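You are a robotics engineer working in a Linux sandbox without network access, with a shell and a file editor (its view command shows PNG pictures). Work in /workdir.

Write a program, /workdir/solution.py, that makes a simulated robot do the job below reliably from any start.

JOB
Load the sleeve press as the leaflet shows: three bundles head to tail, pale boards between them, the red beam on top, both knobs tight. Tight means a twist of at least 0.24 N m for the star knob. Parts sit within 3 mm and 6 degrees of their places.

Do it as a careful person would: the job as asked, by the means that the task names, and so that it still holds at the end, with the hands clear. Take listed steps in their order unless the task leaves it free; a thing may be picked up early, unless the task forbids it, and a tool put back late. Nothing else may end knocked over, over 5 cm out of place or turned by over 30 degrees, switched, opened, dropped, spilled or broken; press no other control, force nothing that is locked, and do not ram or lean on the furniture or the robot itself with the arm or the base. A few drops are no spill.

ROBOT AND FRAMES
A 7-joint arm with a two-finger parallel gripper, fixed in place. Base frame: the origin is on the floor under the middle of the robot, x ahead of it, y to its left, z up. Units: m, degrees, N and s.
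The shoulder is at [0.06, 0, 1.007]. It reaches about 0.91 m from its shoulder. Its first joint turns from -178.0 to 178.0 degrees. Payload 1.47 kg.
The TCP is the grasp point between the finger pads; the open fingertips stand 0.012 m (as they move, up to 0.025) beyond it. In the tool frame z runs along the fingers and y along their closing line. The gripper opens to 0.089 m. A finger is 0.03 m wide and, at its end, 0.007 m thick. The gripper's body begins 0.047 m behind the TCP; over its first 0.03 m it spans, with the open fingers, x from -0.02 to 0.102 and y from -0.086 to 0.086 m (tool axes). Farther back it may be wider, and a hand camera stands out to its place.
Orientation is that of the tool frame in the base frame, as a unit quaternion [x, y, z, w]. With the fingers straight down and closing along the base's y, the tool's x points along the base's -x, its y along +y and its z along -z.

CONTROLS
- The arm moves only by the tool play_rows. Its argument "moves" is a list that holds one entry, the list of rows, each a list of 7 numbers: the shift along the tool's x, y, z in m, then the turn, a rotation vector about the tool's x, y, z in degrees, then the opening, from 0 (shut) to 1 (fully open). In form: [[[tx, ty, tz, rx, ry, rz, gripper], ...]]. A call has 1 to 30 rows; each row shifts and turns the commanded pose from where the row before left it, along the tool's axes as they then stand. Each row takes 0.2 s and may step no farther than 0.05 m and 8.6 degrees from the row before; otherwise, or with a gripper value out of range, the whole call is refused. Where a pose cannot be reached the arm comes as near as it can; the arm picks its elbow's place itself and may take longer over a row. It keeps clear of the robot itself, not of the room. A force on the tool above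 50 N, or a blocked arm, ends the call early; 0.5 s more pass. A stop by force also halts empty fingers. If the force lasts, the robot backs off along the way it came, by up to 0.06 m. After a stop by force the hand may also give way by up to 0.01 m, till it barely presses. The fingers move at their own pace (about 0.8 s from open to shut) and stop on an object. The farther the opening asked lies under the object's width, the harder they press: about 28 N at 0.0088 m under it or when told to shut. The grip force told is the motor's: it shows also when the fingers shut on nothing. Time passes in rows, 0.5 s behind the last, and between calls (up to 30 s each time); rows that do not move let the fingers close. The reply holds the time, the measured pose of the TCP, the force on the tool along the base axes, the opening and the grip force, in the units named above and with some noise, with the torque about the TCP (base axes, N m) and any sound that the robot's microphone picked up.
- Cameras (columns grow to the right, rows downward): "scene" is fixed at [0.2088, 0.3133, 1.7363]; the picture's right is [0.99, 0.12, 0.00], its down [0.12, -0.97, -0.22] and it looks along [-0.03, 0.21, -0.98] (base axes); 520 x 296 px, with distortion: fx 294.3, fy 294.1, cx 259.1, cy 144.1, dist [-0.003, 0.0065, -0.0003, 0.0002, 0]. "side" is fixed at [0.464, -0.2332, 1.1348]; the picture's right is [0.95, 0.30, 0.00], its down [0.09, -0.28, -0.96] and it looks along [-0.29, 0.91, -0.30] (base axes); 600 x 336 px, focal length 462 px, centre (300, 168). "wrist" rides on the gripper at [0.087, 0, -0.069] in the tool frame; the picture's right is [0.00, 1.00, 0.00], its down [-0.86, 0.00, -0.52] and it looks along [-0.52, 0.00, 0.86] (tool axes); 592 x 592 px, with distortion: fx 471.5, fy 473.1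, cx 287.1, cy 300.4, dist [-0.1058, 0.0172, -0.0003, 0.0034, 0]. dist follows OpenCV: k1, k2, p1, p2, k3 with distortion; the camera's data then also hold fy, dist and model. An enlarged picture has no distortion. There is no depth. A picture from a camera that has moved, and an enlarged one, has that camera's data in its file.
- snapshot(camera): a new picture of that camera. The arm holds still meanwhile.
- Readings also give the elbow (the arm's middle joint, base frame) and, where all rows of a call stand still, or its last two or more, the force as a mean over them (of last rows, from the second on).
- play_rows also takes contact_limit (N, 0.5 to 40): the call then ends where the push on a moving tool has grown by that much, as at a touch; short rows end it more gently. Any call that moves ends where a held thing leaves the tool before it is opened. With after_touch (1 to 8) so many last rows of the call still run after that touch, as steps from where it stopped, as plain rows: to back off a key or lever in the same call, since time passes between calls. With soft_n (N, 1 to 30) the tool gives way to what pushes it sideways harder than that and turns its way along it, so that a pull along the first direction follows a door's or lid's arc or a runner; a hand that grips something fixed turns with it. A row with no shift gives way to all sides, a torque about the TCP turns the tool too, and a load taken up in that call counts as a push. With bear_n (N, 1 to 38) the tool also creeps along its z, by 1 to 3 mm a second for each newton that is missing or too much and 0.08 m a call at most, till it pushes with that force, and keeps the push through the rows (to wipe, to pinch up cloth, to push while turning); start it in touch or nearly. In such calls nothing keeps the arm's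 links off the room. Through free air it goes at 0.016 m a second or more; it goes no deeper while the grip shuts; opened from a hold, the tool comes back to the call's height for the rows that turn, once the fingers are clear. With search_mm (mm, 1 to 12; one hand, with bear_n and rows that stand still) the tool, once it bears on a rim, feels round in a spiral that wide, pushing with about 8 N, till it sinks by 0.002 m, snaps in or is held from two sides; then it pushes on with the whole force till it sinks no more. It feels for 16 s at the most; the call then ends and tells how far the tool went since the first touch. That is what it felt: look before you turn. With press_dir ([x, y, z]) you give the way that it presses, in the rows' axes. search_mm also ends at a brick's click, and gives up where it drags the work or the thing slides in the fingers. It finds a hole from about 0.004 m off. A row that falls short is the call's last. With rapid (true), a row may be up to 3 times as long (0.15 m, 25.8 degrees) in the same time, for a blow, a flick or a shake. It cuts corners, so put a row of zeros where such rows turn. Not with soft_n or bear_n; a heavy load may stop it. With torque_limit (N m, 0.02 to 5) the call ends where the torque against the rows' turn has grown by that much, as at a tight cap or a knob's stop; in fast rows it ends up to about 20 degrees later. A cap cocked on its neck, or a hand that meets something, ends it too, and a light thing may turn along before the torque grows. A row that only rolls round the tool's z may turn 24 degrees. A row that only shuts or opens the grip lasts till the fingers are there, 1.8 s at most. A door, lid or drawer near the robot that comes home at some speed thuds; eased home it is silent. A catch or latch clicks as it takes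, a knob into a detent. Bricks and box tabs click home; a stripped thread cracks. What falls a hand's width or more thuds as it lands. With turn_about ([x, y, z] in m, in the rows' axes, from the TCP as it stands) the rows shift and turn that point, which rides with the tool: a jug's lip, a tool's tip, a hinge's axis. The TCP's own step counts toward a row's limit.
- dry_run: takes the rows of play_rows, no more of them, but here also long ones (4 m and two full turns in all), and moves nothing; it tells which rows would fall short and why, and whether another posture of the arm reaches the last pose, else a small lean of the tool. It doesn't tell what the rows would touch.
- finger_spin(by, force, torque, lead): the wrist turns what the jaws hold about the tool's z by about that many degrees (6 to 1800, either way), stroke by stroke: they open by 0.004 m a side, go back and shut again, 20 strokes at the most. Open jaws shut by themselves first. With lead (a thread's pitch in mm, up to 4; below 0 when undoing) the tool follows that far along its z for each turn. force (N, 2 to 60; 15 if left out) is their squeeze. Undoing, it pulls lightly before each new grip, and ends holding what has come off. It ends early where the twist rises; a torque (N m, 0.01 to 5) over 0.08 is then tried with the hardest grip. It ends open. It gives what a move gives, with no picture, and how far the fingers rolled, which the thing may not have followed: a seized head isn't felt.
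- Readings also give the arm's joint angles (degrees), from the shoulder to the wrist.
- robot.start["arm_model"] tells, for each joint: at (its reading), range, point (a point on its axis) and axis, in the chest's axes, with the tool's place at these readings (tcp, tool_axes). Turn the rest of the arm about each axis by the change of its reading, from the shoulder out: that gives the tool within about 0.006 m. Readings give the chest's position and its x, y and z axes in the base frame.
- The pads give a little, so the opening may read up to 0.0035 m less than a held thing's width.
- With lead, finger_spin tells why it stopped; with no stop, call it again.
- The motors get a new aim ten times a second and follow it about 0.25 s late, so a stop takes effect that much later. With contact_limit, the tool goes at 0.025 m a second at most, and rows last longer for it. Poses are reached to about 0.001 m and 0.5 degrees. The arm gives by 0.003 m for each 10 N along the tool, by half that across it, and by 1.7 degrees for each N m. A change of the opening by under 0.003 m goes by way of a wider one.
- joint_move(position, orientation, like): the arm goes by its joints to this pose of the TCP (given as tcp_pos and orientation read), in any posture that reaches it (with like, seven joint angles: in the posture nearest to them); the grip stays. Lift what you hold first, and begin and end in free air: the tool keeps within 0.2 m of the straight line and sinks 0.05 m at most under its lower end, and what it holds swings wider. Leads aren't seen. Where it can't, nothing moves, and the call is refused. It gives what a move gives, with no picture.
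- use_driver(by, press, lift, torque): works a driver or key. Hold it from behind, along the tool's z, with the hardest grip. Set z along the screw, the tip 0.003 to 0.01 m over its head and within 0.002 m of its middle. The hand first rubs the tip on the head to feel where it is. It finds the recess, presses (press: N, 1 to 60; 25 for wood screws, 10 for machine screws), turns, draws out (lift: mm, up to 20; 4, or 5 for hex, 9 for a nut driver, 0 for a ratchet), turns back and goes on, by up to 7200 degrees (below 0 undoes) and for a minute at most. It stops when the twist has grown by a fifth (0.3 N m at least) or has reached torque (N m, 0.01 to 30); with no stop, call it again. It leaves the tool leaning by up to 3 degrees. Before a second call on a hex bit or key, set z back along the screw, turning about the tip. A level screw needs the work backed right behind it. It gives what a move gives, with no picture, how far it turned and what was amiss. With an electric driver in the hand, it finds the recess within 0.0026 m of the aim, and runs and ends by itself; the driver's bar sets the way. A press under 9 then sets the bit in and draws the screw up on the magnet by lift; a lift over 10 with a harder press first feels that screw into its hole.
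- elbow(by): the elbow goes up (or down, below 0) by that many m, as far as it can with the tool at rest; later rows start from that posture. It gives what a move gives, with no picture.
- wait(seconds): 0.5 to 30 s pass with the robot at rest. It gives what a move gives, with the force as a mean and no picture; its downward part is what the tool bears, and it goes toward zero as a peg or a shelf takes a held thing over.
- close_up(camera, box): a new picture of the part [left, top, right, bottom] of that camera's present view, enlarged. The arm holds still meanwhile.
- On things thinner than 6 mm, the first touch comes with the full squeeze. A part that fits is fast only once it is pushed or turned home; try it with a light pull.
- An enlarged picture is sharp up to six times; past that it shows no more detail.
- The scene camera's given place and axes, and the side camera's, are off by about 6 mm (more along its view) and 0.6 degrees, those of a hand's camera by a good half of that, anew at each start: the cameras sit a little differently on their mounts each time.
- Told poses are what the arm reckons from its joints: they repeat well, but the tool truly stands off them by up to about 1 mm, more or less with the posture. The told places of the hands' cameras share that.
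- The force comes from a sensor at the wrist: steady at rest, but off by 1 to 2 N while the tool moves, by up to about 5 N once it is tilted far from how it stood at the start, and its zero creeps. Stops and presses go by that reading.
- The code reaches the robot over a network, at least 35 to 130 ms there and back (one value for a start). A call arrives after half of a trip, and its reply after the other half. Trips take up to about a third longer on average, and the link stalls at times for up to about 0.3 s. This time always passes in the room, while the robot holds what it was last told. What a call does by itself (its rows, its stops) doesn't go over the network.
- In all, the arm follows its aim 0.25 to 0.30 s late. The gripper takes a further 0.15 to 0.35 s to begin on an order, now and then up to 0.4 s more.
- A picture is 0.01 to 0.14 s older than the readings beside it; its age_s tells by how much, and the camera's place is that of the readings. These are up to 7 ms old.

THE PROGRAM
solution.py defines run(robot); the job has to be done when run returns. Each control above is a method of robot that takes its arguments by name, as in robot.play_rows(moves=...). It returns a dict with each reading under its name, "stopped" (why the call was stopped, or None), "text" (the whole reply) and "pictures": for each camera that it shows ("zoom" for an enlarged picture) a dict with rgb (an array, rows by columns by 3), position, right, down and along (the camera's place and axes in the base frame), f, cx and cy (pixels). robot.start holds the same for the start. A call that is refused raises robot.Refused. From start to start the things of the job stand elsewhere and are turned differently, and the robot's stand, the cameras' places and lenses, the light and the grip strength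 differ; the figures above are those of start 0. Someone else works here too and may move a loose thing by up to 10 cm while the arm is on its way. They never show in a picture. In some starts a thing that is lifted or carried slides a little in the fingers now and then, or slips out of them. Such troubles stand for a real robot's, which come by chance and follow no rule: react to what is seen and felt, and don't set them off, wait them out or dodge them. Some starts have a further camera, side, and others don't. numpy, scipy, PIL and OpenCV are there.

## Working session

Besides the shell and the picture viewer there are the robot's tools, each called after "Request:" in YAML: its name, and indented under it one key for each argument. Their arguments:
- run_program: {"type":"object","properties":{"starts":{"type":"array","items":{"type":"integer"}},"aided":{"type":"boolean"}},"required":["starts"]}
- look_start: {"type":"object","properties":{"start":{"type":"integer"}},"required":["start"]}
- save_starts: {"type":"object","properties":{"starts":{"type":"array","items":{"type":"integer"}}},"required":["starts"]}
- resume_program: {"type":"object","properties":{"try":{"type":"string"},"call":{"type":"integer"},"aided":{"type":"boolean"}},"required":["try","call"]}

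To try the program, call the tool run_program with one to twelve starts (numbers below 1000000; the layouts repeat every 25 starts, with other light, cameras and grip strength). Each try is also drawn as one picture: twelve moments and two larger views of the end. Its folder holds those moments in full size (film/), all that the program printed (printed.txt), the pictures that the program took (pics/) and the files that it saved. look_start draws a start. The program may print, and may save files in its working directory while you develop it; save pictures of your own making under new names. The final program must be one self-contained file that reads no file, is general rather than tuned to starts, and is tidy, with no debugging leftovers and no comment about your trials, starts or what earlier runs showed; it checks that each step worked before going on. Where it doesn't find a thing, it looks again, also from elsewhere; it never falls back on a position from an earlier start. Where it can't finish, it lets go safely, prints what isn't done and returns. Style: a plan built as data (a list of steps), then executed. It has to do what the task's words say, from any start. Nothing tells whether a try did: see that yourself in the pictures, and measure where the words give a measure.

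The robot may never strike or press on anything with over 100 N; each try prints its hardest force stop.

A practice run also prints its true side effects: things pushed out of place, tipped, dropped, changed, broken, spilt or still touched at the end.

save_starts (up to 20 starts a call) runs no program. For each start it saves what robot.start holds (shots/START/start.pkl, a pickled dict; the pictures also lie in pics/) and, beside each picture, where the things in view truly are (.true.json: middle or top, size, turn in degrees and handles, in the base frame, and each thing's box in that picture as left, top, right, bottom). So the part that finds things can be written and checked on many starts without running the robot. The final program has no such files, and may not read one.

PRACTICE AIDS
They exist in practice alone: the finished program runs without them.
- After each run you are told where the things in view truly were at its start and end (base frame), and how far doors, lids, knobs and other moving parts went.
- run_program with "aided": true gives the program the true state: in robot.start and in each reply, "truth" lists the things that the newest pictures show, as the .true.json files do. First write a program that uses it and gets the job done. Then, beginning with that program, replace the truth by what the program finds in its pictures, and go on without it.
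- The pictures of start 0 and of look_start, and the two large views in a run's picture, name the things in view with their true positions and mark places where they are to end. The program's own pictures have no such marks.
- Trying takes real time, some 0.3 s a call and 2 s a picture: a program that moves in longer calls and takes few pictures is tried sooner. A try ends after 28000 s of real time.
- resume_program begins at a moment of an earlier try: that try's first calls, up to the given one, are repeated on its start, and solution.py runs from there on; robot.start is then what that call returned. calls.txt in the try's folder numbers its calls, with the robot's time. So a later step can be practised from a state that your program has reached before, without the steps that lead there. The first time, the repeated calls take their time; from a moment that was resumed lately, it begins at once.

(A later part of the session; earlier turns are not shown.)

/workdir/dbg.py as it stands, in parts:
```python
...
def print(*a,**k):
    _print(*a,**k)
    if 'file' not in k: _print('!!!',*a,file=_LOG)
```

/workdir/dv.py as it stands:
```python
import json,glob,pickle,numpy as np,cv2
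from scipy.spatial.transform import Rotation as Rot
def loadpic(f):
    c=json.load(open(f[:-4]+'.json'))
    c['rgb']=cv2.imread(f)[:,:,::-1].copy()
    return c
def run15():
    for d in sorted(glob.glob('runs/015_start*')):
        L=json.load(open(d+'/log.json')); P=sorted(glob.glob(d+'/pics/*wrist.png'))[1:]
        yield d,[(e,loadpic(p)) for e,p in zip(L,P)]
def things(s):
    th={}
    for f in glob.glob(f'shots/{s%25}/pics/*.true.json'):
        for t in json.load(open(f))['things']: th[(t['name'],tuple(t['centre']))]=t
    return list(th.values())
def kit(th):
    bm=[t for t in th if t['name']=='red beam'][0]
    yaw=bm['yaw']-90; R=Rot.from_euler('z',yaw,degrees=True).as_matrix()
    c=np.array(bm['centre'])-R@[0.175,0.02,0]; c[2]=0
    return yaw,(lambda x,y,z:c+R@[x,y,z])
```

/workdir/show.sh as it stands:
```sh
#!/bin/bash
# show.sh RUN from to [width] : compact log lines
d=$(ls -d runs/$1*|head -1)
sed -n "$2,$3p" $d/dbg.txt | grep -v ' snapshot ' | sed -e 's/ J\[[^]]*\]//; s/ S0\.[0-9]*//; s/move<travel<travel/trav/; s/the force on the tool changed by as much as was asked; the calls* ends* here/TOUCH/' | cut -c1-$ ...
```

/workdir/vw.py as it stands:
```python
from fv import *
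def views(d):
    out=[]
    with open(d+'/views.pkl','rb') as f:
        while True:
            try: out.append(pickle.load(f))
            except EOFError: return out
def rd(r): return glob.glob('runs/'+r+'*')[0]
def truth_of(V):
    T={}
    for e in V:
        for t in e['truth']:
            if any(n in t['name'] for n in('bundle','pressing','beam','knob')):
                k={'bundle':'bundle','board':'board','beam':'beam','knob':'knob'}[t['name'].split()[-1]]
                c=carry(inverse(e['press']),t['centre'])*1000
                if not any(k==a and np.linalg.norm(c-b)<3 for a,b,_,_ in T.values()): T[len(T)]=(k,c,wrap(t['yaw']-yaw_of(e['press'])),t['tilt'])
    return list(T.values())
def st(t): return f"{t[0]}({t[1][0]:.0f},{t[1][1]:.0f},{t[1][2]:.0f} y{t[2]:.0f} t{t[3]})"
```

```bash
cd /workdir; for d in runs/029*; do echo "#### $d"; grep "DROP\|TRUTH\|FOUND\|^!!!\|silhouette\|plan_" $d/dbg.txt | cut -c1-330 | uniq | head -40; done
```

```text
#### runs/029_start1001
TRUTH  beam(175,20,2 y90 t0) board(-177,20,-1 y90 t0) board(-262,20,-1 y90 t0) bundle(-0,-148,-6 y-2 t0) bundle(-190,-148,-6 y3 t0) bundle(190,-148,-6 y4 t0) knob(272,66,-6 y-46 t0) knob(277,-37,-6 y66 t0)
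FOUND bundle(0,-148,-6 y-2 t0) bundle(-190,-148,-6 y3 t0) bundle(190,-148,-6 y4 t0) board(-177,20,-1 y90 t0) board(-262,20,-1 y-90 t0) beam(175,20,2 y90 t0) knob(277,-37,-5 y124 t0) knob(272,66,-5 y115 t0) stack 0
DROP bundle 0.09 [-101.8 -82.5 156.3 | h-177.9 t13.0]
!!! lay the first bundle, wide end to the right: injected drop of the bundle
TRUTH  beam(175,20,2 y90 t0) board(-177,21,-1 y90 t0) board(-262,20,-1 y90 t0) bundle(-0,-148,-6 y-2 t0) bundle(-149,-115,2 y2 t26) bundle(190,-148,-6 y4 t0) knob(272,66,-6 y-46 t0) knob(277,-37,-6 y66 t0)
FOUND bundle(0,-148,-6 y-2 t0) bundle(190,-148,-6 y4 t0) board(-177,21,-1 y-90 t0) board(-262,21,-1 y90 t0) beam(175,20,2 y90 t0) knob(272,66,-5 y116 t0) knob(277,-37,-5 y123 t0) bundle(-149,-114,2 y2 t16) stack 0
DROP board -1 [-177.2 41.4 156.7 | h90.1 t20.2]
!!! lay the first board: injected drop of the board
TRUTH  beam(175,20,2 y90 t0) board(-177,22,-1 y91 t0) board(-262,20,-1 y90 t0) bundle(-1,1,10 y-0 t0) bundle(-148,-126,-6 y2 t0) bundle(190,-148,-6 y4 t0) knob(272,66,-6 y-46 t0) knob(277,-37,-6 y66 t0)
FOUND bundle(-147,-126,-6 y2 t0) bundle(190,-148,-6 y4 t0) board(-261,19,-1 y-90 t0) board(-177,22,-1 y91 t0) beam(176,20,2 y90 t0) knob(272,66,-5 y116 t0) knob(278,-37,-5 y124 t0) stack 1
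DROP bundle -1 [-152.4 -126.1 157.3 | h1.9 t13.1]
!!! lay the second bundle, wide end to the left: injected drop of the bundle
TRUTH  beam(175,20,2 y90 t0) board(-1,0,25 y180 t0) board(-262,20,-1 y90 t0) bundle(-1,1,10 y-0 t0) bundle(-141,-126,-6 y2 t0) bundle(190,-148,-6 y4 t0) knob(272,66,-6 y-46 t0) knob(277,-37,-6 y66 t0)
FOUND bundle(-141,-127,-6 y2 t0) bundle(190,-148,-6 y4 t0) board(-262,20,-1 y90 t0) beam(175,20,2 y90 t5) knob(277,-37,-5 y123 t0) knob(272,66,-5 y115 t0) stack 2
DROP board 0.37 [-104.9 8.7 156.8 | h145.3 t35.1]
!!! lay the second board: injected drop of the board
TRUTH  beam(175,20,2 y90 t0) board(-1,0,25 y180 t0) board(-178,11,-1 y118 t0) bundle(-0,-1,40 y180 t0) bundle(-1,1,10 y-0 t0) bundle(190,-148,-6 y4 t0) knob(272,66,-6 y-46 t0) knob(277,-37,-6 y66 t0)
FOUND bundle(190,-148,-6 y4 t0) board(-178,12,-1 y118 t0) beam(175,20,2 y90 t0) knob(277,-37,-5 y124 t0) knob(272,66,-5 y115 t0) stack 3
DROP beam 0.63 [-15.6 4.1 156.8 | h172.8 t8.0]
!!! lay the red beam: injected drop of the beam
    silhouette beam [332.4 -54.5 -8.0 | 5.0 p0.0 r90.0] cover 1906 share 0.04
    silhouette knob [361.7 -45.3 -28.0 | 112.5 p0.0 r180.0] cover 8705 share 0.86
    silhouette beam [178.3 -53.7 4.0 | -5.0 p0.0 r90.0] cover 24757 share 0.46
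    silhouette beam [178.9 -48.0 4.0 | -10.0 p0.0 r90.0] cover 24193 share 0.52
TRUTH  beam(184,-41,47 y170 t90) board(-1,-1,57 y180 t4) board(-1,0,25 y180 t0) bundle(-0,-1,40 y180 t0) bundle(-1,1,10 y-0 t0) bundle(-6,2,72 y-1 t4) knob(272,66,-6 y-46 t0) knob(361,-46,-18 y-0 t180)
FOUND bundle(-6,2,72 y-1 t4) knob(272,66,-5 y115 t0) knob(362,-45,-18 y112 t180) stack 4
> plan_shift bundle take [-4.1 0.6 90.8 | h179.2 t5.5] off 2 open 16 put [1.5 -115.0 12.5 | h180.0 t5.0] slant 0
    silhouette beam [263.0 -55.6 4.0 | -0.0 p0.0 r90.0] cover 13525 share 0.21
    silhouette knob [265.7 -46.2 0.8 | 165.0 p0.0 r90.0] cover 9583 share 0.95
    silhouette beam [340.2 -54.5 -8.0 | 5.0 p0.0 r90.0] cover 943 share 0.02
    silhouette knob [362.0 -45.2 -28.0 | 90.0 p0.0 r180.0] cover 8664 share 0.86
TRUTH  beam(184,-41,47 y170 t90) board(-1,-1,57 y180 t5) board(-1,0,25 y180 t0) bundle(-0,-1,40 y180 t0) bundle(-1,-115,-6 y-0 t0) bundle(-1,1,10 y-0 t0) knob(272,66,-6 y-46 t0) knob(361,-46,-18 y-0 t180)
FOUND bundle(-0,-116,-6 y0 t0) knob(272,66,-5 y115 t0) knob(362,-45,-18 y90 t180) stack 4
!!! lay the red beam: no beam was found
    silhouette knob [361.7 -45.3 -28.0 | 65.0 p0.0 r180.0] cover 8576 share 0.86
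TRUTH  beam(185,-40,47 y170 t90) board(-1,0,25 y180 t0) board(-1,0,55 y180 t0) bundle(-0,0,40 y180 t0) bundle(-1,1,10 y-0 t0) bundle(-1,1,71 y-0 t0) knob(272,66,-6 y-46 t0) knob(361,-46,-18 y-0 t180)
FOUND knob(272,66,-5 y116 t0) beam(290,30,-25 y90 t0) knob(362,-45,-18 y65 t180) stack 5
#### runs/029_start1002
TRUTH  beam(175,19,2 y90 t0) board(-177,19,-1 y90 t0) board(-262,19,-1 y90 t0) bundle(-10,-119,-6 y-20 t0) bundle(-190,-149,-6 y3 t0) bundle(190,-149,-6 y4 t0) knob(260,-31,-6 y-0 t0) knob(265,43,-6 y33 t0)
FOUND bundle(-10,-118,-6 y-20 t0) bundle(-189,-148,-6 y3 t0) bundle(190,-148,-6 y4 t0) board(-177,20,-1 y-90 t0) board(-262,20,-1 y-90 t0) beam(175,20,2 y90 t0) knob(265,44,-5 y92 t0) knob(260,-30,-5 y110 t0) stack 0
DROP bundle -1 [-14.0 -117.8 156.6 | h-19.9 t12.8]
!!! lay the second bundle, wide end to the left: injected drop of the bundle
TRUTH  beam(175,19,2 y90 t0) board(-1,-1,25 y180 t0) board(-262,19,-1 y90 t0) bundle(-0,-1,10 y-0 t0) bundle(-4,-121,-6 y-20 t0) bundle(190,-149,-6 y4 t0) knob(260,-31,-6 y-0 t0) knob(265,43,-6 y33 t0)
FOUND bundle(-4,-120,-6 y-20 t0) bundle(190,-148,-6 y4 t0) board(-262,20,-1 y-90 t0) beam(176,21,2 y90 t0) knob(265,44,-5 y92 t0) knob(260,-29,-5 y109 t0) stack 2
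DROP board 0.6 [-55.9 5.7 157.5 | h166.0 t25.2]
!!! lay the second board: injected drop of the board
TRUTH  beam(175,19,2 y90 t0) board(-1,-1,25 y180 t0) board(-189,-67,-3 y124 t4) bundle(-0,-1,10 y-0 t0) bundle(-0,-1,40 y180 t0) bundle(190,-149,-6 y4 t0) knob(260,-31,-6 y-0 t0) knob(265,43,-6 y33 t0)
FOUND bundle(191,-148,-6 y4 t0) board(-188,-66,-3 y124 t5) beam(175,20,2 y90 t4) knob(265,44,-5 y91 t0) knob(260,-30,-5 y109 t0) stack 3
> plan_shift board take [-187.3 -69.1 16.5 | h123.3 t8.9] off -1 open 16 put [-177.0 21.4 19.2 | h-90.0 t5.0] slant 0
TRUTH  beam(175,19,2 y90 t0) board(-1,-1,25 y180 t0) board(-176,20,-1 y-90 t0) bundle(-0,-1,10 y-0 t0) bundle(-0,-1,40 y180 t0) bundle(190,-149,-6 y4 t0) knob(260,-31,-6 y-0 t0) knob(265,43,-6 y33 t0)
FOUND bundle(191,-148,-6 y4 t0) board(-176,21,-1 y-90 t0) beam(176,20,2 y90 t0) knob(265,44,-5 y91 t0) knob(260,-30,-5 y109 t0) stack 3
DROP bundle 0.03 [108.8 -82.1 157.1 | h-177.9 t13.0]
!!! lay the third bundle, wide end to the right: injected drop of the bundle
TRUTH  beam(175,19,2 y90 t0) board(-1,-1,25 y180 t0) board(-1,-2,55 y-0 t0) bundle(-0,-1,10 y-0 t0) bundle(-0,-1,40 y180 t0) bundle(165,-122,-6 y5 t0) knob(260,-31,-6 y-0 t0) knob(265,43,-6 y33 t0)
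FOUND bundle(165,-121,-6 y5 t0) beam(176,20,2 y90 t0) knob(265,44,-5 y92 t0) knob(260,-30,-5 y109 t0) stack 4
#### runs/029_start1003
TRUTH  beam(176,21,2 y90 t0) board(-176,21,-1 y90 t0) board(-261,21,-1 y90 t0) bundle(-190,-147,-6 y3 t0) bundle(190,-148,-6 y4 t0) bundle(7,-124,-6 y-35 t0) knob(260,55,-6 y-0 t0) knob(275,-11,-6 y-58 t0)
FOUND bundle(7,-124,-6 y-35 t0) bundle(-190,-148,-6 y3 t0) bundle(190,-148,-6 y4 t0) board(-177,20,-1 y90 t0) board(-262,20,-1 y90 t0) beam(175,20,3 y90 t6) knob(275,-11,-5 y51 t0) knob(260,55,-5 y59 t0) stack 0
DROP bundle 0.12 [-80.8 -64.5 156.7 | h-178.6 t13.0]
!!! lay the first bundle, wide end to the right: injected drop of the bundle
TRUTH  beam(176,21,2 y90 t0) board(-176,21,-1 y90 t0) board(-261,21,-1 y90 t0) bundle(-152,-121,-6 y1 t0) bundle(190,-148,-6 y4 t0) bundle(7,-124,-6 y-35 t0) knob(260,55,-6 y-0 t0) knob(275,-11,-6 y-58 t0)
FOUND bundle(7,-124,-6 y-35 t0) bundle(-153,-122,-6 y1 t0) bundle(190,-148,-6 y4 t0) board(-177,20,-1 y90 t0) board(-262,20,-1 y90 t0) beam(175,20,2 y90 t0) knob(275,-11,-5 y51 t0) knob(260,55,-5 y58 t0) stack 0
DROP board 0.04 [-128.5 28.1 156.8 | h117.7 t20.5]
!!! lay the first board: injected drop of the board
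TRUTH  beam(176,21,2 y90 t0) board(-150,18,2 y105 t4) board(-261,21,-1 y90 t0) bundle(-0,2,10 y-0 t0) bundle(-152,-121,-6 y1 t0) bundle(190,-148,-6 y4 t0) knob(260,55,-6 y-0 t0) knob(275,-11,-6 y-58 t0)
FOUND bundle(-152,-122,-6 y1 t0) bundle(190,-148,-6 y4 t0) board(-149,17,3 y105 t4) board(-262,20,-1 y90 t0) beam(175,20,2 y90 t0) knob(260,55,-5 y59 t0) knob(275,-11,-5 y51 t0) stack 1
> plan_shift board None
> plan_drag board touch [-149.6 17.3 32.2 | h-165.2 t0.0] pull [-35.  20.   0.]
TRUTH  beam(176,21,2 y90 t0) board(-162,32,-1 y104 t0) board(-261,21,-1 y90 t0) bundle(-0,2,10 y-0 t0) bundle(-152,-121,-6 y1 t0) bundle(190,-148,-6 y4 t0) knob(260,55,-6 y-0 t0) knob(275,-11,-6 y-58 t0)
FOUND bundle(-152,-122,-6 y1 t0) bundle(190,-148,-6 y4 t0) board(-163,32,-1 y104 t0) board(-262,20,-1 y90 t0) beam(175,20,2 y90 t0) knob(260,55,-5 y59 t0) knob(275,-11,-5 y51 t0) stack 1
DROP board 0.1 [-169.3 25.3 156.8 | h124.6 t20.0]
!!! lay the second board: injected drop of the board
TRUTH  beam(176,21,2 y90 t0) board(-229,25,-1 y100 t0) board(0,1,25 y180 t0) bundle(-0,2,10 y-0 t0) bundle(0,1,40 y180 t0) bundle(190,-148,-6 y4 t0) knob(260,55,-6 y-0 t0) knob(275,-11,-6 y-58 t0)
FOUND bundle(190,-148,-6 y4 t0) board(-229,24,-1 y100 t0) beam(175,20,2 y90 t0) knob(275,-11,-5 y51 t0) knob(260,55,-5 y58 t0) stack 3
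DROP bundle 0.01 [110.0 -82.0 156.3 | h-177.5 t13.0]
!!! lay the third bundle, wide end to the right: injected drop of the bundle
TRUTH  beam(176,21,2 y90 t0) board(0,1,25 y180 t0) board(0,1,55 y180 t0) bundle(-0,2,10 y-0 t0) bundle(0,1,40 y180 t0) bundle(178,-132,-6 y6 t0) knob(260,55,-6 y-0 t0) knob(275,-11,-6 y-58 t0)
FOUND bundle(178,-133,-6 y6 t0) beam(175,20,3 y90 t4) knob(275,-11,-5 y51 t0) knob(260,55,-5 y59 t0) stack 4
> plan_shift beam take [176.2 18.2 21.7 | h90.0 t4.7] off -2 open 16 put [181.6 -115.0 11.2 | h180.0 t5.0] slant 0
TRUTH  beam(180,-115,-8 y180 t0) board(-0,2,55 y180 t0) board(0,1,25 y180 t0) bundle(-0,0,71 y-0 t0) bundle(-0,2,10 y-0 t0) bundle(0,1,40 y180 t0) knob(260,55,-6 y-0 t0) knob(275,-11,-6 y-58 t0)
FOUND beam(180,-115,-8 y180 t0) knob(275,-11,-5 y51 t0) knob(260,55,-5 y59 t0) stack 5
DROP knob -1 [259.8 55.2 156.7 | h88.0 t0.1]
!!! set a knob on the left rod: injected drop of the knob
    silhouette knob [201.1 36.0 -16.0 | 12.4 p0.0 r180.0] cover 10725 share 0.90
TRUTH  beam(0,1,88 y180 t0) board(-0,2,55 y180 t0) board(0,1,25 y180 t0) bundle(-0,0,70 y-0 t0) bundle(-0,2,10 y-0 t0) bundle(0,1,40 y180 t0) knob(201,36,-6 y-135 t180) knob(275,-11,-6 y-58 t0)
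FOUND knob(275,-11,-5 y51 t0) knob(201,36,-6 y12 t180) stack 6
> plan_shift knob take [200.7 37.8 12.8 | h102.4 t-15.0] off 0 open 20 put [202.8 -132.0 13.4 | h99.3 t60.0] slant 105
TRUTH 
FOUND stack 6
!!! set a knob on the right rod: joint_move was refused: it found no way there; nothing moved
TRUTH 
FOUND stack 6
!!! set a knob on the right rod: joint_move was refused: it found no way there; nothing moved
TRUTH 
FOUND stack 6
!!! set a knob on the right rod: joint_move was refused: it found no way there; nothing moved
#### runs/029_start1005
TRUTH  beam(174,21,2 y90 t0) board(-178,21,-1 y90 t0) board(-263,21,-1 y90 t0) bundle(-14,-129,-6 y-26 t0) bundle(-191,-148,-6 y3 t0) bundle(189,-147,-6 y4 t0) knob(259,-30,-6 y-0 t0) knob(259,56,-6 y-0 t0)
FOUND bundle(-13,-129,-6 y-26 t0) bundle(-190,-148,-6 y3 t0) bundle(189,-149,-6 y4 t0) board(-177,20,-1 y90 t0) board(-261,21,-1 y90 t0) beam(174,20,2 y90 t0) knob(260,55,-5 y59 t0) knob(260,-30,-5 y58 t0) stack 0
DROP board 0.56 [-45.1 6.2 156.9 | h166.0 t20.0]
!!! lay the first board: injected drop of the board
TRUTH  beam(174,21,2 y90 t0) board(-263,21,-1 y90 t0) board(-50,38,19 y123 t164) bundle(-1,1,10 y-0 t0) bundle(-14,-129,-6 y-26 t0) bundle(189,-147,-6 y4 t0) knob(259,-30,-6 y-0 t0) knob(259,56,-6 y-0 t0)
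FOUND bundle(-13,-129,-6 y-26 t0) bundle(189,-149,-6 y4 t0) board(-262,20,-1 y90 t0) board(167,17,17 y90 t22) beam(175,20,2 y90 t0) knob(260,-30,-5 y58 t0) knob(260,55,-5 y58 t0) stack 0
!!! lay the first board: the arm was stopped: stopped in row 2: the force on the tool passed its limit at 60 N (the readings are from after the stop); the commanded pose is now the measured one
TRUTH  beam(174,21,2 y90 t0) board(-263,21,-1 y90 t0) board(-51,44,18 y123 t164) bundle(-1,1,10 y-0 t0) bundle(-21,-139,-6 y-1 t0) bundle(189,-147,-6 y4 t0) knob(259,-30,-6 y-0 t0) knob(259,56,-6 y-0 t0)
FOUND bundle(-19,-139,-6 y-1 t0) bundle(190,-148,-6 y4 t0) board(-262,20,-1 y90 t0) beam(175,20,3 y90 t4) knob(260,-30,-5 y57 t0) knob(260,55,-5 y58 t0) board(-49,42,16 y123 t14) stack 0
#### runs/029_start1012
TRUTH  beam(175,20,2 y90 t0) board(-177,20,-1 y90 t0) board(-262,20,-1 y90 t0) bundle(-190,-148,-6 y3 t0) bundle(19,-148,-6 y55 t0) bundle(190,-148,-6 y4 t0) knob(239,49,-6 y-66 t0) knob(254,-46,-6 y156 t0)
FOUND bundle(-190,-148,-6 y3 t0) bundle(18,-148,-6 y55 t0) bundle(190,-148,-6 y4 t0) board(-262,20,-1 y90 t0) board(-177,20,-1 y90 t0) beam(175,20,2 y90 t0) knob(253,-46,-5 y59 t0) knob(239,49,-5 y44 t0) stack 0
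DROP bundle -1 [-186.8 -147.8 157.5 | h-177.2 t13.1]
!!! lay the first bundle, wide end to the right: injected drop of the bundle
TRUTH  beam(175,20,2 y90 t0) board(-177,20,-1 y90 t0) board(-262,20,-1 y90 t0) bundle(-183,-146,-6 y3 t0) bundle(19,-148,-6 y55 t0) bundle(190,-148,-6 y4 t0) knob(239,49,-6 y-66 t0) knob(254,-46,-6 y156 t0)
FOUND bundle(-184,-147,-6 y3 t0) bundle(18,-148,-6 y55 t0) bundle(190,-148,-6 y4 t0) board(-262,20,-1 y90 t0) board(-177,20,-1 y90 t0) beam(175,20,2 y90 t0) knob(253,-46,-5 y60 t0) knob(239,49,-5 y44 t0) stack 0
!!! lay the first bundle, wide end to the right: the part slipped out of the fingers
TRUTH  beam(175,20,2 y90 t0) board(-177,20,-1 y90 t0) board(-262,20,-1 y90 t0) bundle(-165,-146,-6 y5 t0) bundle(19,-148,-6 y55 t0) bundle(190,-148,-6 y4 t0) knob(239,49,-6 y-66 t0) knob(254,-46,-6 y156 t0)
FOUND bundle(18,-148,-6 y55 t0) bundle(-165,-147,-6 y5 t0) bundle(190,-148,-6 y4 t0) board(-177,20,-1 y90 t0) board(-262,20,-1 y90 t0) beam(175,20,2 y90 t4) knob(239,49,-5 y44 t0) knob(253,-46,-5 y59 t0) stack 0
DROP bundle 0.35 [8.8 -67.2 156.7 | h124.4 t12.8]
!!! lay the second bundle, wide end to the left: injected drop of the bundle
TRUTH  beam(175,20,2 y90 t0) board(-0,-0,25 y180 t0) board(-1,1,25 y180 t0) board(-262,20,-1 y90 t0) bundle(-14,-101,17 y92 t18) bundle(-20,-102,17 y90 t18) bundle(-25,-101,17 y90 t18) bundle(-29,-101,17 y90 t18) bundle(-36,-102,17 y90 t18) bundle(-5,-100,17 y94 t18) bundle(1,1,10 y-0 t0) bundle(190,-148,-6 y4 t0) knob(239,49,-6
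FOUND bundle(190,-148,-6 y4 t0) board(-262,20,-1 y90 t0) beam(175,20,2 y90 t0) knob(253,-46,-5 y59 t0) knob(239,49,-5 y44 t0) bundle(-13,-101,19 y93 t17) stack 2
#### runs/029_start1013
TRUTH  beam(174,20,2 y90 t0) board(-178,20,-1 y90 t0) board(-263,19,-1 y90 t0) bundle(-1,-148,-6 y-2 t0) bundle(-191,-149,-6 y3 t0) bundle(190,-148,-6 y4 t0) knob(259,55,-6 y0 t0) knob(265,-16,-6 y-73 t0)
FOUND bundle(-190,-148,-6 y3 t0) bundle(-0,-148,-6 y-2 t0) bundle(190,-147,-6 y4 t0) board(-177,20,-1 y90 t0) board(-262,20,-1 y90 t0) beam(175,21,2 y90 t0) knob(266,-15,-5 y89 t0) knob(260,56,-5 y59 t0) stack 0
DROP bundle 0.28 [-59.3 -49.0 157.0 | h-178.9 t13.0]
!!! lay the first bundle, wide end to the right: injected drop of the bundle
TRUTH  beam(174,20,2 y90 t0) board(-178,21,-1 y90 t0) board(-263,19,-1 y90 t0) bundle(-0,-149,-6 y-1 t0) bundle(-133,-112,-6 y10 t0) bundle(190,-148,-6 y4 t0) knob(259,55,-6 y0 t0) knob(265,-16,-6 y-73 t0)
FOUND bundle(-131,-111,-6 y10 t0) bundle(1,-149,-6 y-1 t0) bundle(190,-148,-6 y4 t0) board(-178,21,-1 y90 t0) board(-263,20,-1 y90 t0) beam(175,21,2 y90 t0) knob(266,-15,-5 y88 t0) knob(260,56,-5 y58 t0) stack 0
DROP board 0.55 [-45.3 6.0 157.4 | h166.2 t19.9]
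!!! lay the first board: injected drop of the board
TRUTH  beam(174,20,2 y90 t0) board(-263,19,-1 y90 t0) board(-63,35,19 y132 t163) bundle(-133,-112,-6 y10 t0) bundle(0,0,10 y0 t0) bundle(190,-148,-6 y4 t0) knob(259,55,-6 y0 t0) knob(265,-16,-6 y-73 t0)
FOUND bundle(-131,-111,-6 y10 t0) bundle(190,-147,-6 y4 t0) board(-262,20,-1 y90 t0) beam(175,21,3 y90 t5) knob(260,56,-5 y58 t0) knob(266,-15,-5 y89 t0) board(-62,34,18 y131 t14) stack 1
```

```bash
cd /workdir; n=$(grep -n "plan_shift knob" runs/029_start1003/dbg.txt | head -1 | cut -d: -f1); sed -n "$n,$((n+32))p" runs/029_start1003/dbg.txt | grep -v snapshot | cut -c1-300; echo; n=$(grep -n "60 N" runs/029_start1005/dbg.txt | head -1 | cut -d: -f1); ./show.sh 029_start1005 $((n-14)) $((n+3)) 260; cat runs/029_start1005/printed.txt | tail -20
```

```text
> plan_shift knob take [200.7 37.8 12.8 | h102.4 t-15.0] off 0 open 20 put [202.8 -132.0 13.4 | h99.3 t60.0] slant 105
> plan_shift knob take [200.7 37.8 12.8 | h102.4 t-15.0] off 0 open 20 put [202.8 -132.0 13.4 | h99.3 t60.0] slant 105
  379 t659 move<rise_to<travel 3  [-94.3 -0.6 163.2 | h125.6 t0.6] w55.8 F[-0.4, -0.6, 0.1] J[70, 28, 14, 85, -8, 66, 5] S0.555 
  380 t662 move<travel<travel 11  [201.1 37.2 169.6 | h102.4 t-15.2] w55.8 F[-0.9, -0.7, 0.4] J[49, 26, 4, 85, -3, 84, -4] S0.557 
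  381 t663 move<travel<travel 3  [200.4 37.6 112.9 | h102.5 t-15.2] w55.8 F[-0.3, -0.9, 0.6] J[49, 29, 4, 90, -3, 76, -3] S0.541 
  382 t664 move<hover<pick 4  [200.6 37.7 47.8 | h102.5 t-15.3] w55.8 F[-0.5, -0.5, 0.7] J[50, 34, 2, 94, -3, 68, -4] S0.529 
  383 t665 move<hover<close_on 2  [200.7 37.9 42.6 | h102.5 t-15.2] w55.8 F[-0.8, -0.5, 0.4] J[50, 34, 2, 94, -3, 67, -4] S0.528 
  384 t667 feel<close_on<pick 7 {'contact_limit': 5} [200.0 38.0 12.9 | h102.4 t-14.9] w55.8 F[-0.6, -0.5, 0.7] J[50, 37, 2, 95, -3, 63, -4] S0.525 
  385 t670 grip<close_on<pick 2  [200.1 38.0 13.0 | h102.4 t-14.8] w36.0 F[-0.5, -0.6, 0.7] J[50, 37, 2, 95, -3, 63, -4] S0.524 
  386 t671 move<pick<make_way 5  [200.3 37.6 25.2 | h102.4 t-14.8] w36.0 F[-0.5, -0.7, 0.2] J[50, 35, 3, 95, -3, 64, -4] S0.525 
  387 t673 move<rise_to<travel 4  [200.4 37.1 65.2 | h102.4 t-14.8] w36.0 F[-0.4, -0.8, 0.1] J[50, 32, 3, 94, -3, 69, -4] S0.529 
  388 t677 move<travel<lay_down 13  [202.3 -132.6 64.3 | h99.3 t60.2] w36.0 F[-0.5, 0.1, -1.7] J[176, -56, -124, 174, 8, -90, -47] S0.163 
  389 t678 move<travel<lay_down 2  [202.8 -131.2 38.0 | h99.3 t59.9] w36.0 F[-0.3, -0.3, -1.4] J[175, -66, -128, 171, 3, -93, -54] S0.183 
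  390 t680 feel<lower 7 {'contact_limit': 4} [203.1 -131.6 10.5 | h99.3 t60.1] w36.0 F[-0.4, -0.2, 1.6] J[171, -79, -131, 168, -4, -95, -66] S0.193 
> lower short -2.9 [198.7 -104.6 1.4 | 9.3 p-0.1 r-104.9]
  391 t681 grip<let_go<lay_down 2  [203.1 -131.5 9.6 | h99.4 t60.2] w50.0 F[-0.3, -0.1, -1.2] J[171, -79, -131, 168, -5, -95, -66] S0.193 
  392 t683 move<let_go<lay_down 5  [203.1 -131.9 39.5 | h99.2 t60.1] w50.0 F[0.1, -0.1, -1.4] J[167, -78, -122, 171, 2, -94, -68] S0.182 
  393 t686 move<rise_to<unwind 11  [202.6 -131.7 230.3 | h99.4 t60.2] w88.7 F[-0.2, -0.2, -1.2] J[142, -66, -48, 170, 71, -73, -79] S0.123 
  394 t686 unwind<travel<face joint_move  [202.6 -131.7 230.3 | h99.4 t60.2] w88.7 F[-0.2, -0.2, -1.2] J[142, -66, -48, 170, 71, -73, -79] S0.123 
TRUTH 
FOUND stack 6
!!! set a knob on the right rod: joint_move was refused: it found no way there; nothing moved
  395 t687 free_hand<carry_out<carry_out wait {'seconds': 0.5} [202.6 -131.7 230.0 | h99.4 t60.2] w88.7 F[-0.2, 0.0, -1.2] J[142, -65, -48, 170, 71, -73, -79] S0.123 
  396 t687 unwind<travel<face joint_move  [202.6 -131.7 230.0 | h99.4 t60.2] w88.7 F[-0.2, 0.0, -1.2] J[142, -65, -48, 170, 71, -73, -79] S0.123 
TRUTH 
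FOUND stack 6
!!! set a knob on the right rod: joint_move was refused: it found no way there; nothing moved
  397 t688 free_hand<carry_out<carry_out wait {'seconds': 0.5} [202.6 -131.7 230.0 | h99.4 t60.2] w88.7 F[0.0, 0.0, -1.4] J[142, -65, -48, 170, 71, -73, -79] S0.123 
  398 t688 unwind<travel<face joint_move  [202.6 -131.7 230.0 | h99.4 t60.2] w88.7 F[0.0, 0.0, -1.4] J[142, -65, -48, 170, 71, -73, -79] S0.123 
TRUTH 
FOUND stack 6
!!! set a knob on the right rod: joint_move was refused: it found no way there; nothing moved
  399 t689 free_hand<carry_out<carry_out wait {'seconds': 0.5} [202.6 -131.7 230.0 | h99.4 t60.2] w88.7 F[-0.2, -0.1, -1.2] J[142, -65, -48, 170, 71, -73, -79] S0.123 

  94 t174 move<hover<close_on 2  [-9.6 -131.8 42.5 | h154.5 t12.7] w62.0 F[0.0, -0.5, 0.4] 
  95 t176 feel<close_on<pick 7 {'contact_limit': 5} [-9.1 -131.4 13.0 | h154.1 t13.2] w62.0 F[0.1, -0.3, 0.0] 
    fit#15 follow bundle [-13.4 -129.3 4.7 | -25.6 p-0.1 r-0.0] 0.73/0.90
> follow bundle [-13.0 -129.5 4.0 | -25.6 p0.0 r0.0] off 0.3
  97 t179 grip<close_on<pick 2  [-9.3 -131.1 13.2 | h154.0 t13.2] w45.6 F[0.1, -0.1, 0.1] 
  98 t180 move<pick<fetch 5  [-9.4 -131.3 25.2 | h154.1 t13.2] w45.6 F[0.3, -0.3, -0.4] 
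  99 t182 move<rise_to<travel 8  [-10.2 -131.1 157.5 | h154.1 t13.2] w45.6 F[0.2, -0.4, -0.1] 
  100 t184 trav 6  [3.6 -0.1 156.2 | h-180.0 t13.3] w45.6 F[0.1, -0.3, -0.5] 
    fit#16 measure_held bundle [-0.8 -0.9 147.2 | 0.2 p0.1 r0.1] 0.58/1.00
> measure_held bundle [-0.8 -0.9 147.2 | 0.2 p0.1 r0.1] in hand [ 2.3 -0.8  9.7]
  102 t186 move<settle<line_up 5  [4.0 6.8 56.6 | h179.9 t12.8] w45.6 F[0.0, -0.6, 21.2] 
  103 t187 move<settle<line_up 2  [4.1 6.8 56.2 | h179.9 t13.4] w46.0 F[0.7, -0.3, 42.4] 
  104 t188 move<settle<line_up 2  [3.6 7.4 56.9 | h-180.0 t13.2] w45.6 F[0.3, -0.8, 5.2] stopped in row 2: the force on the tool passed its limit at 60 N (the readings are from after the stop); the commanded pose is now the measured one
!!! lay the first board: the arm was stopped: stopped in row 2: the force on the tool passed its limit at 60 N (the readings are from after the stop); the commanded pose is now the measured one
  105 t189 free_hand<carry_out<carry_out wait {'seconds': 0.5} [3.6 7.4 57.0 | h180.0 t13.3] w45.6 F[-0.6, -1.0, 4.5] 
  106 t190 move<rise_to<travel 7  [4.3 7.1 156.0 | h179.8 t13.4] w45.6 F[0.4, -0.2, -0.1] 
  File "solution.py", line 1522, in carry_out
    action(job, *arguments)
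    ~~~~~~^^^^^^^^^^^^^^^^^
  File "solution.py", line 1418, in stack_up
    self.add_layer()
    ~~~~~~~~~~~~~~^^
  File "solution.py", line 1403, in add_layer
    place = self.fetch(kind, places)
  File "solution.py", line 1372, in fetch
    self.make_way([top for part in parts for top in self.covering(part) or [part]])
    ~~~~~~~~~~~~~^^^^^^^^^^^^^^^^^^^^^^^^^^^^^^^^^^^^^^^^^^^^^^^^^^^^^^^^^^^^^^^^^^
  File "solution.py", line 1349, in make_way
    layers, part = len(self.stack), next(filter(self.plan_shift, parts), None)
                                    ~~~~^^^^^^^^^^^^^^^^^^^^^^^^^^^^^^^^^^^^^^
  File "solution.py", line 1580, in _w
    r=f(self,*a,**k); _p('>',name,show(self,r,*a)); return r
  File "solution.py", line 1004, in plan_shift
    shapes = GRIPS[part.kind] * self.lies_flat(part) + ROUGH_GRIPS[part.kind]
             ~~~~~~~~~~~~~~~~~^~~~~~~~~~~~~~~~~~~~~~
TypeError: can't multiply sequence by non-int of type 'numpy.bool'
```

```bash
cd /workdir; cat runs/026*/dbg.txt runs/029*/dbg.txt | grep -o " S0\.[0-9]*" | sort | uniq -c | awk '{print substr($2,2,4)}' | uniq -c | head -50 | tr '\n' ' '; python3 - <<'E'
import pickle,glob
s=pickle.load(open(glob.glob('shots/0/start.pkl')[0],'rb'))
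for j in s['arm_model']['joints'] if isinstance(s['arm_model'],dict) and 'joints' in s['arm_model'] else [s['arm_model']]: print(j)
E
grep -h "snapshot" -B1 runs/026*/dbg.txt | grep " S0\.[23]" | cut -c1-200 | head -5; cat runs/026*/dbg.txt | grep " S0\.[12]" | cut -c1-200 | head -5;  grep "press \[" runs/026*/dbg.txt | cut -c1-100
```

```text
      1 0.12       1 0.16       2 0.18       1 0.19       3 0.25       5 0.26       7 0.27       1 0.28       3 0.29       7 0.30       9 0.31       7 0.32      10 0.33      10 0.34       9 0.35       8 0.36       9 0.37      10 0.38      10 0.39       9 0.40      10 0.41      10 0.42       9 0.43      10 0.44      10 0.45      10 0.46      10 0.47      10 0.48      10 0.49      10 0.50      10 0.51      10 0.52      10 0.53      10 0.54      10 0.55      10 0.56      10 0.57      10 0.58      10 0.59      10 0.60      10 0.61       9 0.62      10 0.63       8 0.64 {'at': [87.63, -1.94, 0.98, 110.08, 0.02, 71.86, -91.4], 'range': [[-175.0, 175.0], [-116.0, 118.0], [-175.0, 175.0], [-3.0, 181.0], [-175.0, 175.0], [-95.0, 178.0], [-175.0, 175.0]], 'point': [[0.06, 0.0, 0.0], [0.06, 0.0, 0.0], [0.0596, -0.0099, 0.2928], [0.0609, 0.0425, 0.2946], [0.0693, 0.392, 0.2616], [0.0693, 0.392, 0.2616], [0.0712, 0.468, 0.1646]], 'axis': [[0.0, 0.0, 1.0], [-0.9991, 0.0413, 0.0], [-0.0014, -0.0338, 0.9994], [-0.9997, 0.0242, -0.0006], [0.0232, 0.95, -0.3113], [-0.9997, 0.0243, -0.0003], [0.0003, -0.0001, -1.0]], 'slides': [False, False, False, False, False, False, False], 'tcp': [0.0712, 0.468, 0.0148], 'tool_axes': [[-1.0, -0.0002, -0.0003], [-0.0002, 1.0, -0.0001], [0.0003, -0.0001, -1.0]]}
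  12 t27 move<travel<travel 13  [169.7 -102.3 298.0 | h90.1 t27.9] w88.8 F[-1.2, -0.1, 0.4] J[46, -27, -19, 134, -28, 49, 41] S0.365 
  127 t190 move<travel<travel 3  [193.7 -148.4 113.3 | h-176.0 t12.7] w62.2 F[-0.6, 0.1, 0.5] J[-5, -8, 18, 142, 21, 46, -96] S0.330 
  129 t192 move<pick<fetch 4  [194.3 -148.0 48.3 | h-175.9 t13.2] w62.2 F[-0.5, 0.0, 0.2] J[-4, 1, 18, 145, 23, 34, -99] S0.315 
  132 t195 feel<pick<fetch 7 {'contact_limit': 5} [193.6 -147.5 13.2 | h-176.1 t13.2] w62.2 F[-0.7, 0.0, 0.2] J[-4, 7, 19, 145, 24, 28, -100] S0.312 
  13 t29 move<travel<travel 13  [169.6 -102.9 297.0 | h90.0 t28.1] w88.4 F[-0.1, 0.3, -0.5] J[38, -34, -9, 140, -24, 51, 42] S0.337 
  122 t194 move<travel<travel 3  [193.6 -148.1 113.0 | h-176.1 t12.9] w62.4 F[-0.4, 0.0, 0.7] J[-9, -18, 24, 150, 27, 48, -99] S0.286 
  124 t195 move<pick<fetch 4  [194.2 -148.3 48.2 | h-176.1 t12.9] w62.4 F[-0.5, 0.1, 0.5] J[-8, -8, 25, 154, 29, 34, -102] S0.267 
  126 t197 move<pick<fetch 2  [194.2 -148.0 42.9 | h-176.1 t12.9] w62.4 F[-0.4, 0.0, 0.7] J[-8, -7, 25, 154, 30, 33, -102] S0.267 
  127 t199 feel<pick<fetch 7 {'contact_limit': 5} [194.4 -147.8 13.2 | h-176.1 t12.9] w62.4 F[-0.2, 0.0, 0.6] J[-7, 0, 25, 154, 30, 26, -104] S0.264 
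  129 t201 grip<pick<fetch 2  [194.4 -147.5 13.5 | h-176.1 t12.9] w45.6 F[-1.4, 0.0, 3.3] J[-7, 0, 25, 154, 30, 26, -104] S0.264 
runs/026_start1001/dbg.txt:> measure_press press [584.7 319.7 768. ] -89.98 mount [-1.2  0.   3.4] [
runs/026_start1002/dbg.txt:> measure_press press [535.7 319.7 767.8] -90.00 mount [0.9 4.  1.9] [-0.
runs/026_start1003/dbg.txt:> measure_press press [222.2 533.5 767.9] -44.98 mount [ 0.9 -0.7  0.3] [
runs/026_start1005/dbg.txt:> measure_press press [329.2 497.6 768. ] -45.01 mount [-0.9  0.8  5.2] [
runs/026_start1007/dbg.txt:> measure_press press [364.7 604.4 767.7] -45.08 mount [ 1.9  0.5 -0.8] [
runs/026_start1009/dbg.txt:> measure_press press [365.1 533.5 767.8] -44.95 mount [0. 2. 4.] [ 0.18 
runs/026_start1010/dbg.txt:> measure_press press [329.2 498.4 767.8] -44.99 mount [ 5.4 -2.7 -3.2] [
runs/026_start1011/dbg.txt:> measure_press press [223.6 534.2 768.6] -44.99 mount [0.3 0.6 4. ] [-0.
runs/026_start1012/dbg.txt:> measure_press press [293.4 534.  768.2] -44.95 mount [ 1.2  0.  -6.8] [
runs/026_start1013/dbg.txt:> measure_press press [258.9 569.4 768.3] -45.01 mount [  5.5  -1.6 -11.4
runs/026_start1014/dbg.txt:> measure_press press [533.8 269.6 768.2] -89.97 mount [-1.9 -3.6 -2.5] [
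runs/026_start1021/dbg.txt:> measure_press press [398.7 569.1 767.7] -44.94 mount [-0.4 -0.5 -1.1] [
```

```bash
cd /workdir; ls runs/029_start1001 runs/029_start1001/film | head -40; ls runs/029_start1001/pics | tail -12; cat fv.py t15.py | head -70
```

```text
runs/029_start1001:
calls.txt
dbg.txt
film
film.png
fits.pkl
pics
printed.txt
solution.py
views.pkl

runs/029_start1001/film:
00_0s.png
01_20s.png
02_52s.png
03_83s.png
04_106s.png
05_163s.png
06_236s.png
07_298s.png
08_372s.png
09_464s.png
10_641s.png
11_771s.png
430_wrist.json
430_wrist.png
432_wrist.json
432_wrist.png
434_wrist.json
434_wrist.png
439_wrist.json
439_wrist.png
441_wrist.json
441_wrist.png
443_wrist.json
443_wrist.png
"""python3 fv.py RUN i j k ... : overlay of logged fits"""
import sys,pickle
from dv import *
from V import *
from t1 import overlay,grid
KINDS={k.name:k for k in (BED,BUNDLE,BOARD,BEAM,KNOB,ROD)}
def fits(d):
    out=[]
    with open(d+'/fits.pkl','rb') as f:
        while True:
            try: out.append(pickle.load(f))
            except EOFError: return out
_C={}
def picof(d,e):
    if d not in _C: _C[d]=[(f,np.array(json.load(open(f))['position'])) for f in sorted(glob.glob(d+'/pics/*wrist.json'))]
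    f=min(_C[d],key=lambda a:np.linalg.norm(a[1]-e['told'][:3,3]))[0]
    return f[:-5]+'.png'
def viewof(d,e):
    v=View(loadpic(picof(d,e)),e['mount']); v.hide_fingers(e['tool'],e['w']); return v
if __name__=='__main__':
    d=glob.glob('runs/'+sys.argv[1]+'*')[0]; F={e['i']:e for e in fits(d)}
    ims=[overlay(viewof(d,F[int(i)]),[(KINDS[F[int(i)]['kind']],F[int(i)]['pose'])]) for i in sys.argv[2:]]
    grid(ims,min(3,len(ims)),'/tmp/m.png')
from vw import *
import time
SUP={BUNDLE:3,BOARD:2,BEAM:1,KNOB:2}
def centre(kind,pose,press): return carry(inverse(press),carry(pose,(0,0,-kind.size[2]/2)))*1000
def sets():
    for d in sorted(glob.glob('runs/028*')):
        V=views(d)[-9:]; yield d,V[:6],truth_of(V)
if __name__=='__main__':
  for d,V,T in sets():
    press=V[0]['press']; vs=[viewof(d,e) for e in V]; t0=time.time(); print(d)
    for kind in SUP:
        found=[]; n=0
        for view in vs:
            eye,along=view.pose[:3,3],view.pose[:3,2]; top=press[2,3]-0.010+kind.size[2]
            for g in candidates(view,kind,eye+along*(top-eye[2])/along[2],0.22,SUP[kind]+1):
                if any(gap(g,s.pose)<0.015 and s.match>0.8 for s in found) or sum(s.match>0.8 for s in found)>=SUP[kind]: continue
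                best=None
                for dz in (0,0.012,0.024):
                    s=fit(vs,kind,view.slid_to(g,top+dz),FALLEN,(16,12,6,3,3)); n+=1
                    if best is None or s.match>best.match: best=s
                    if s.match>0.8: break
                found.append(best)
        keep=[]
        for s in sorted(found,key=lambda s:-s.match):
            if not any(gap(s.pose,k.pose)<0.015 for k in keep) and s.match>0.35: keep.append(s)
        out=[]
        for s in keep:
            c=centre(kind,s.pose,press); t=min((t for t in T if t[0]==kind.name),key=lambda t:np.linalg.norm(t[1]-c),default=None)
            if t is None or np.linalg.norm(t[1]-c)>15: out.append(f"FALSE({c[0]:.0f},{c[1]:.0f}) m{s.match:.2f}"); continue
            out.append(f"[e{np.linalg.norm(t[1]-c):.1f} t{t[3]}/{slant_of(s.pose):.0f} m{s.match:.2f}]")
        print('  ',kind.name,n,*out)
    print('   %.0fs'%(time.time()-t0))
```

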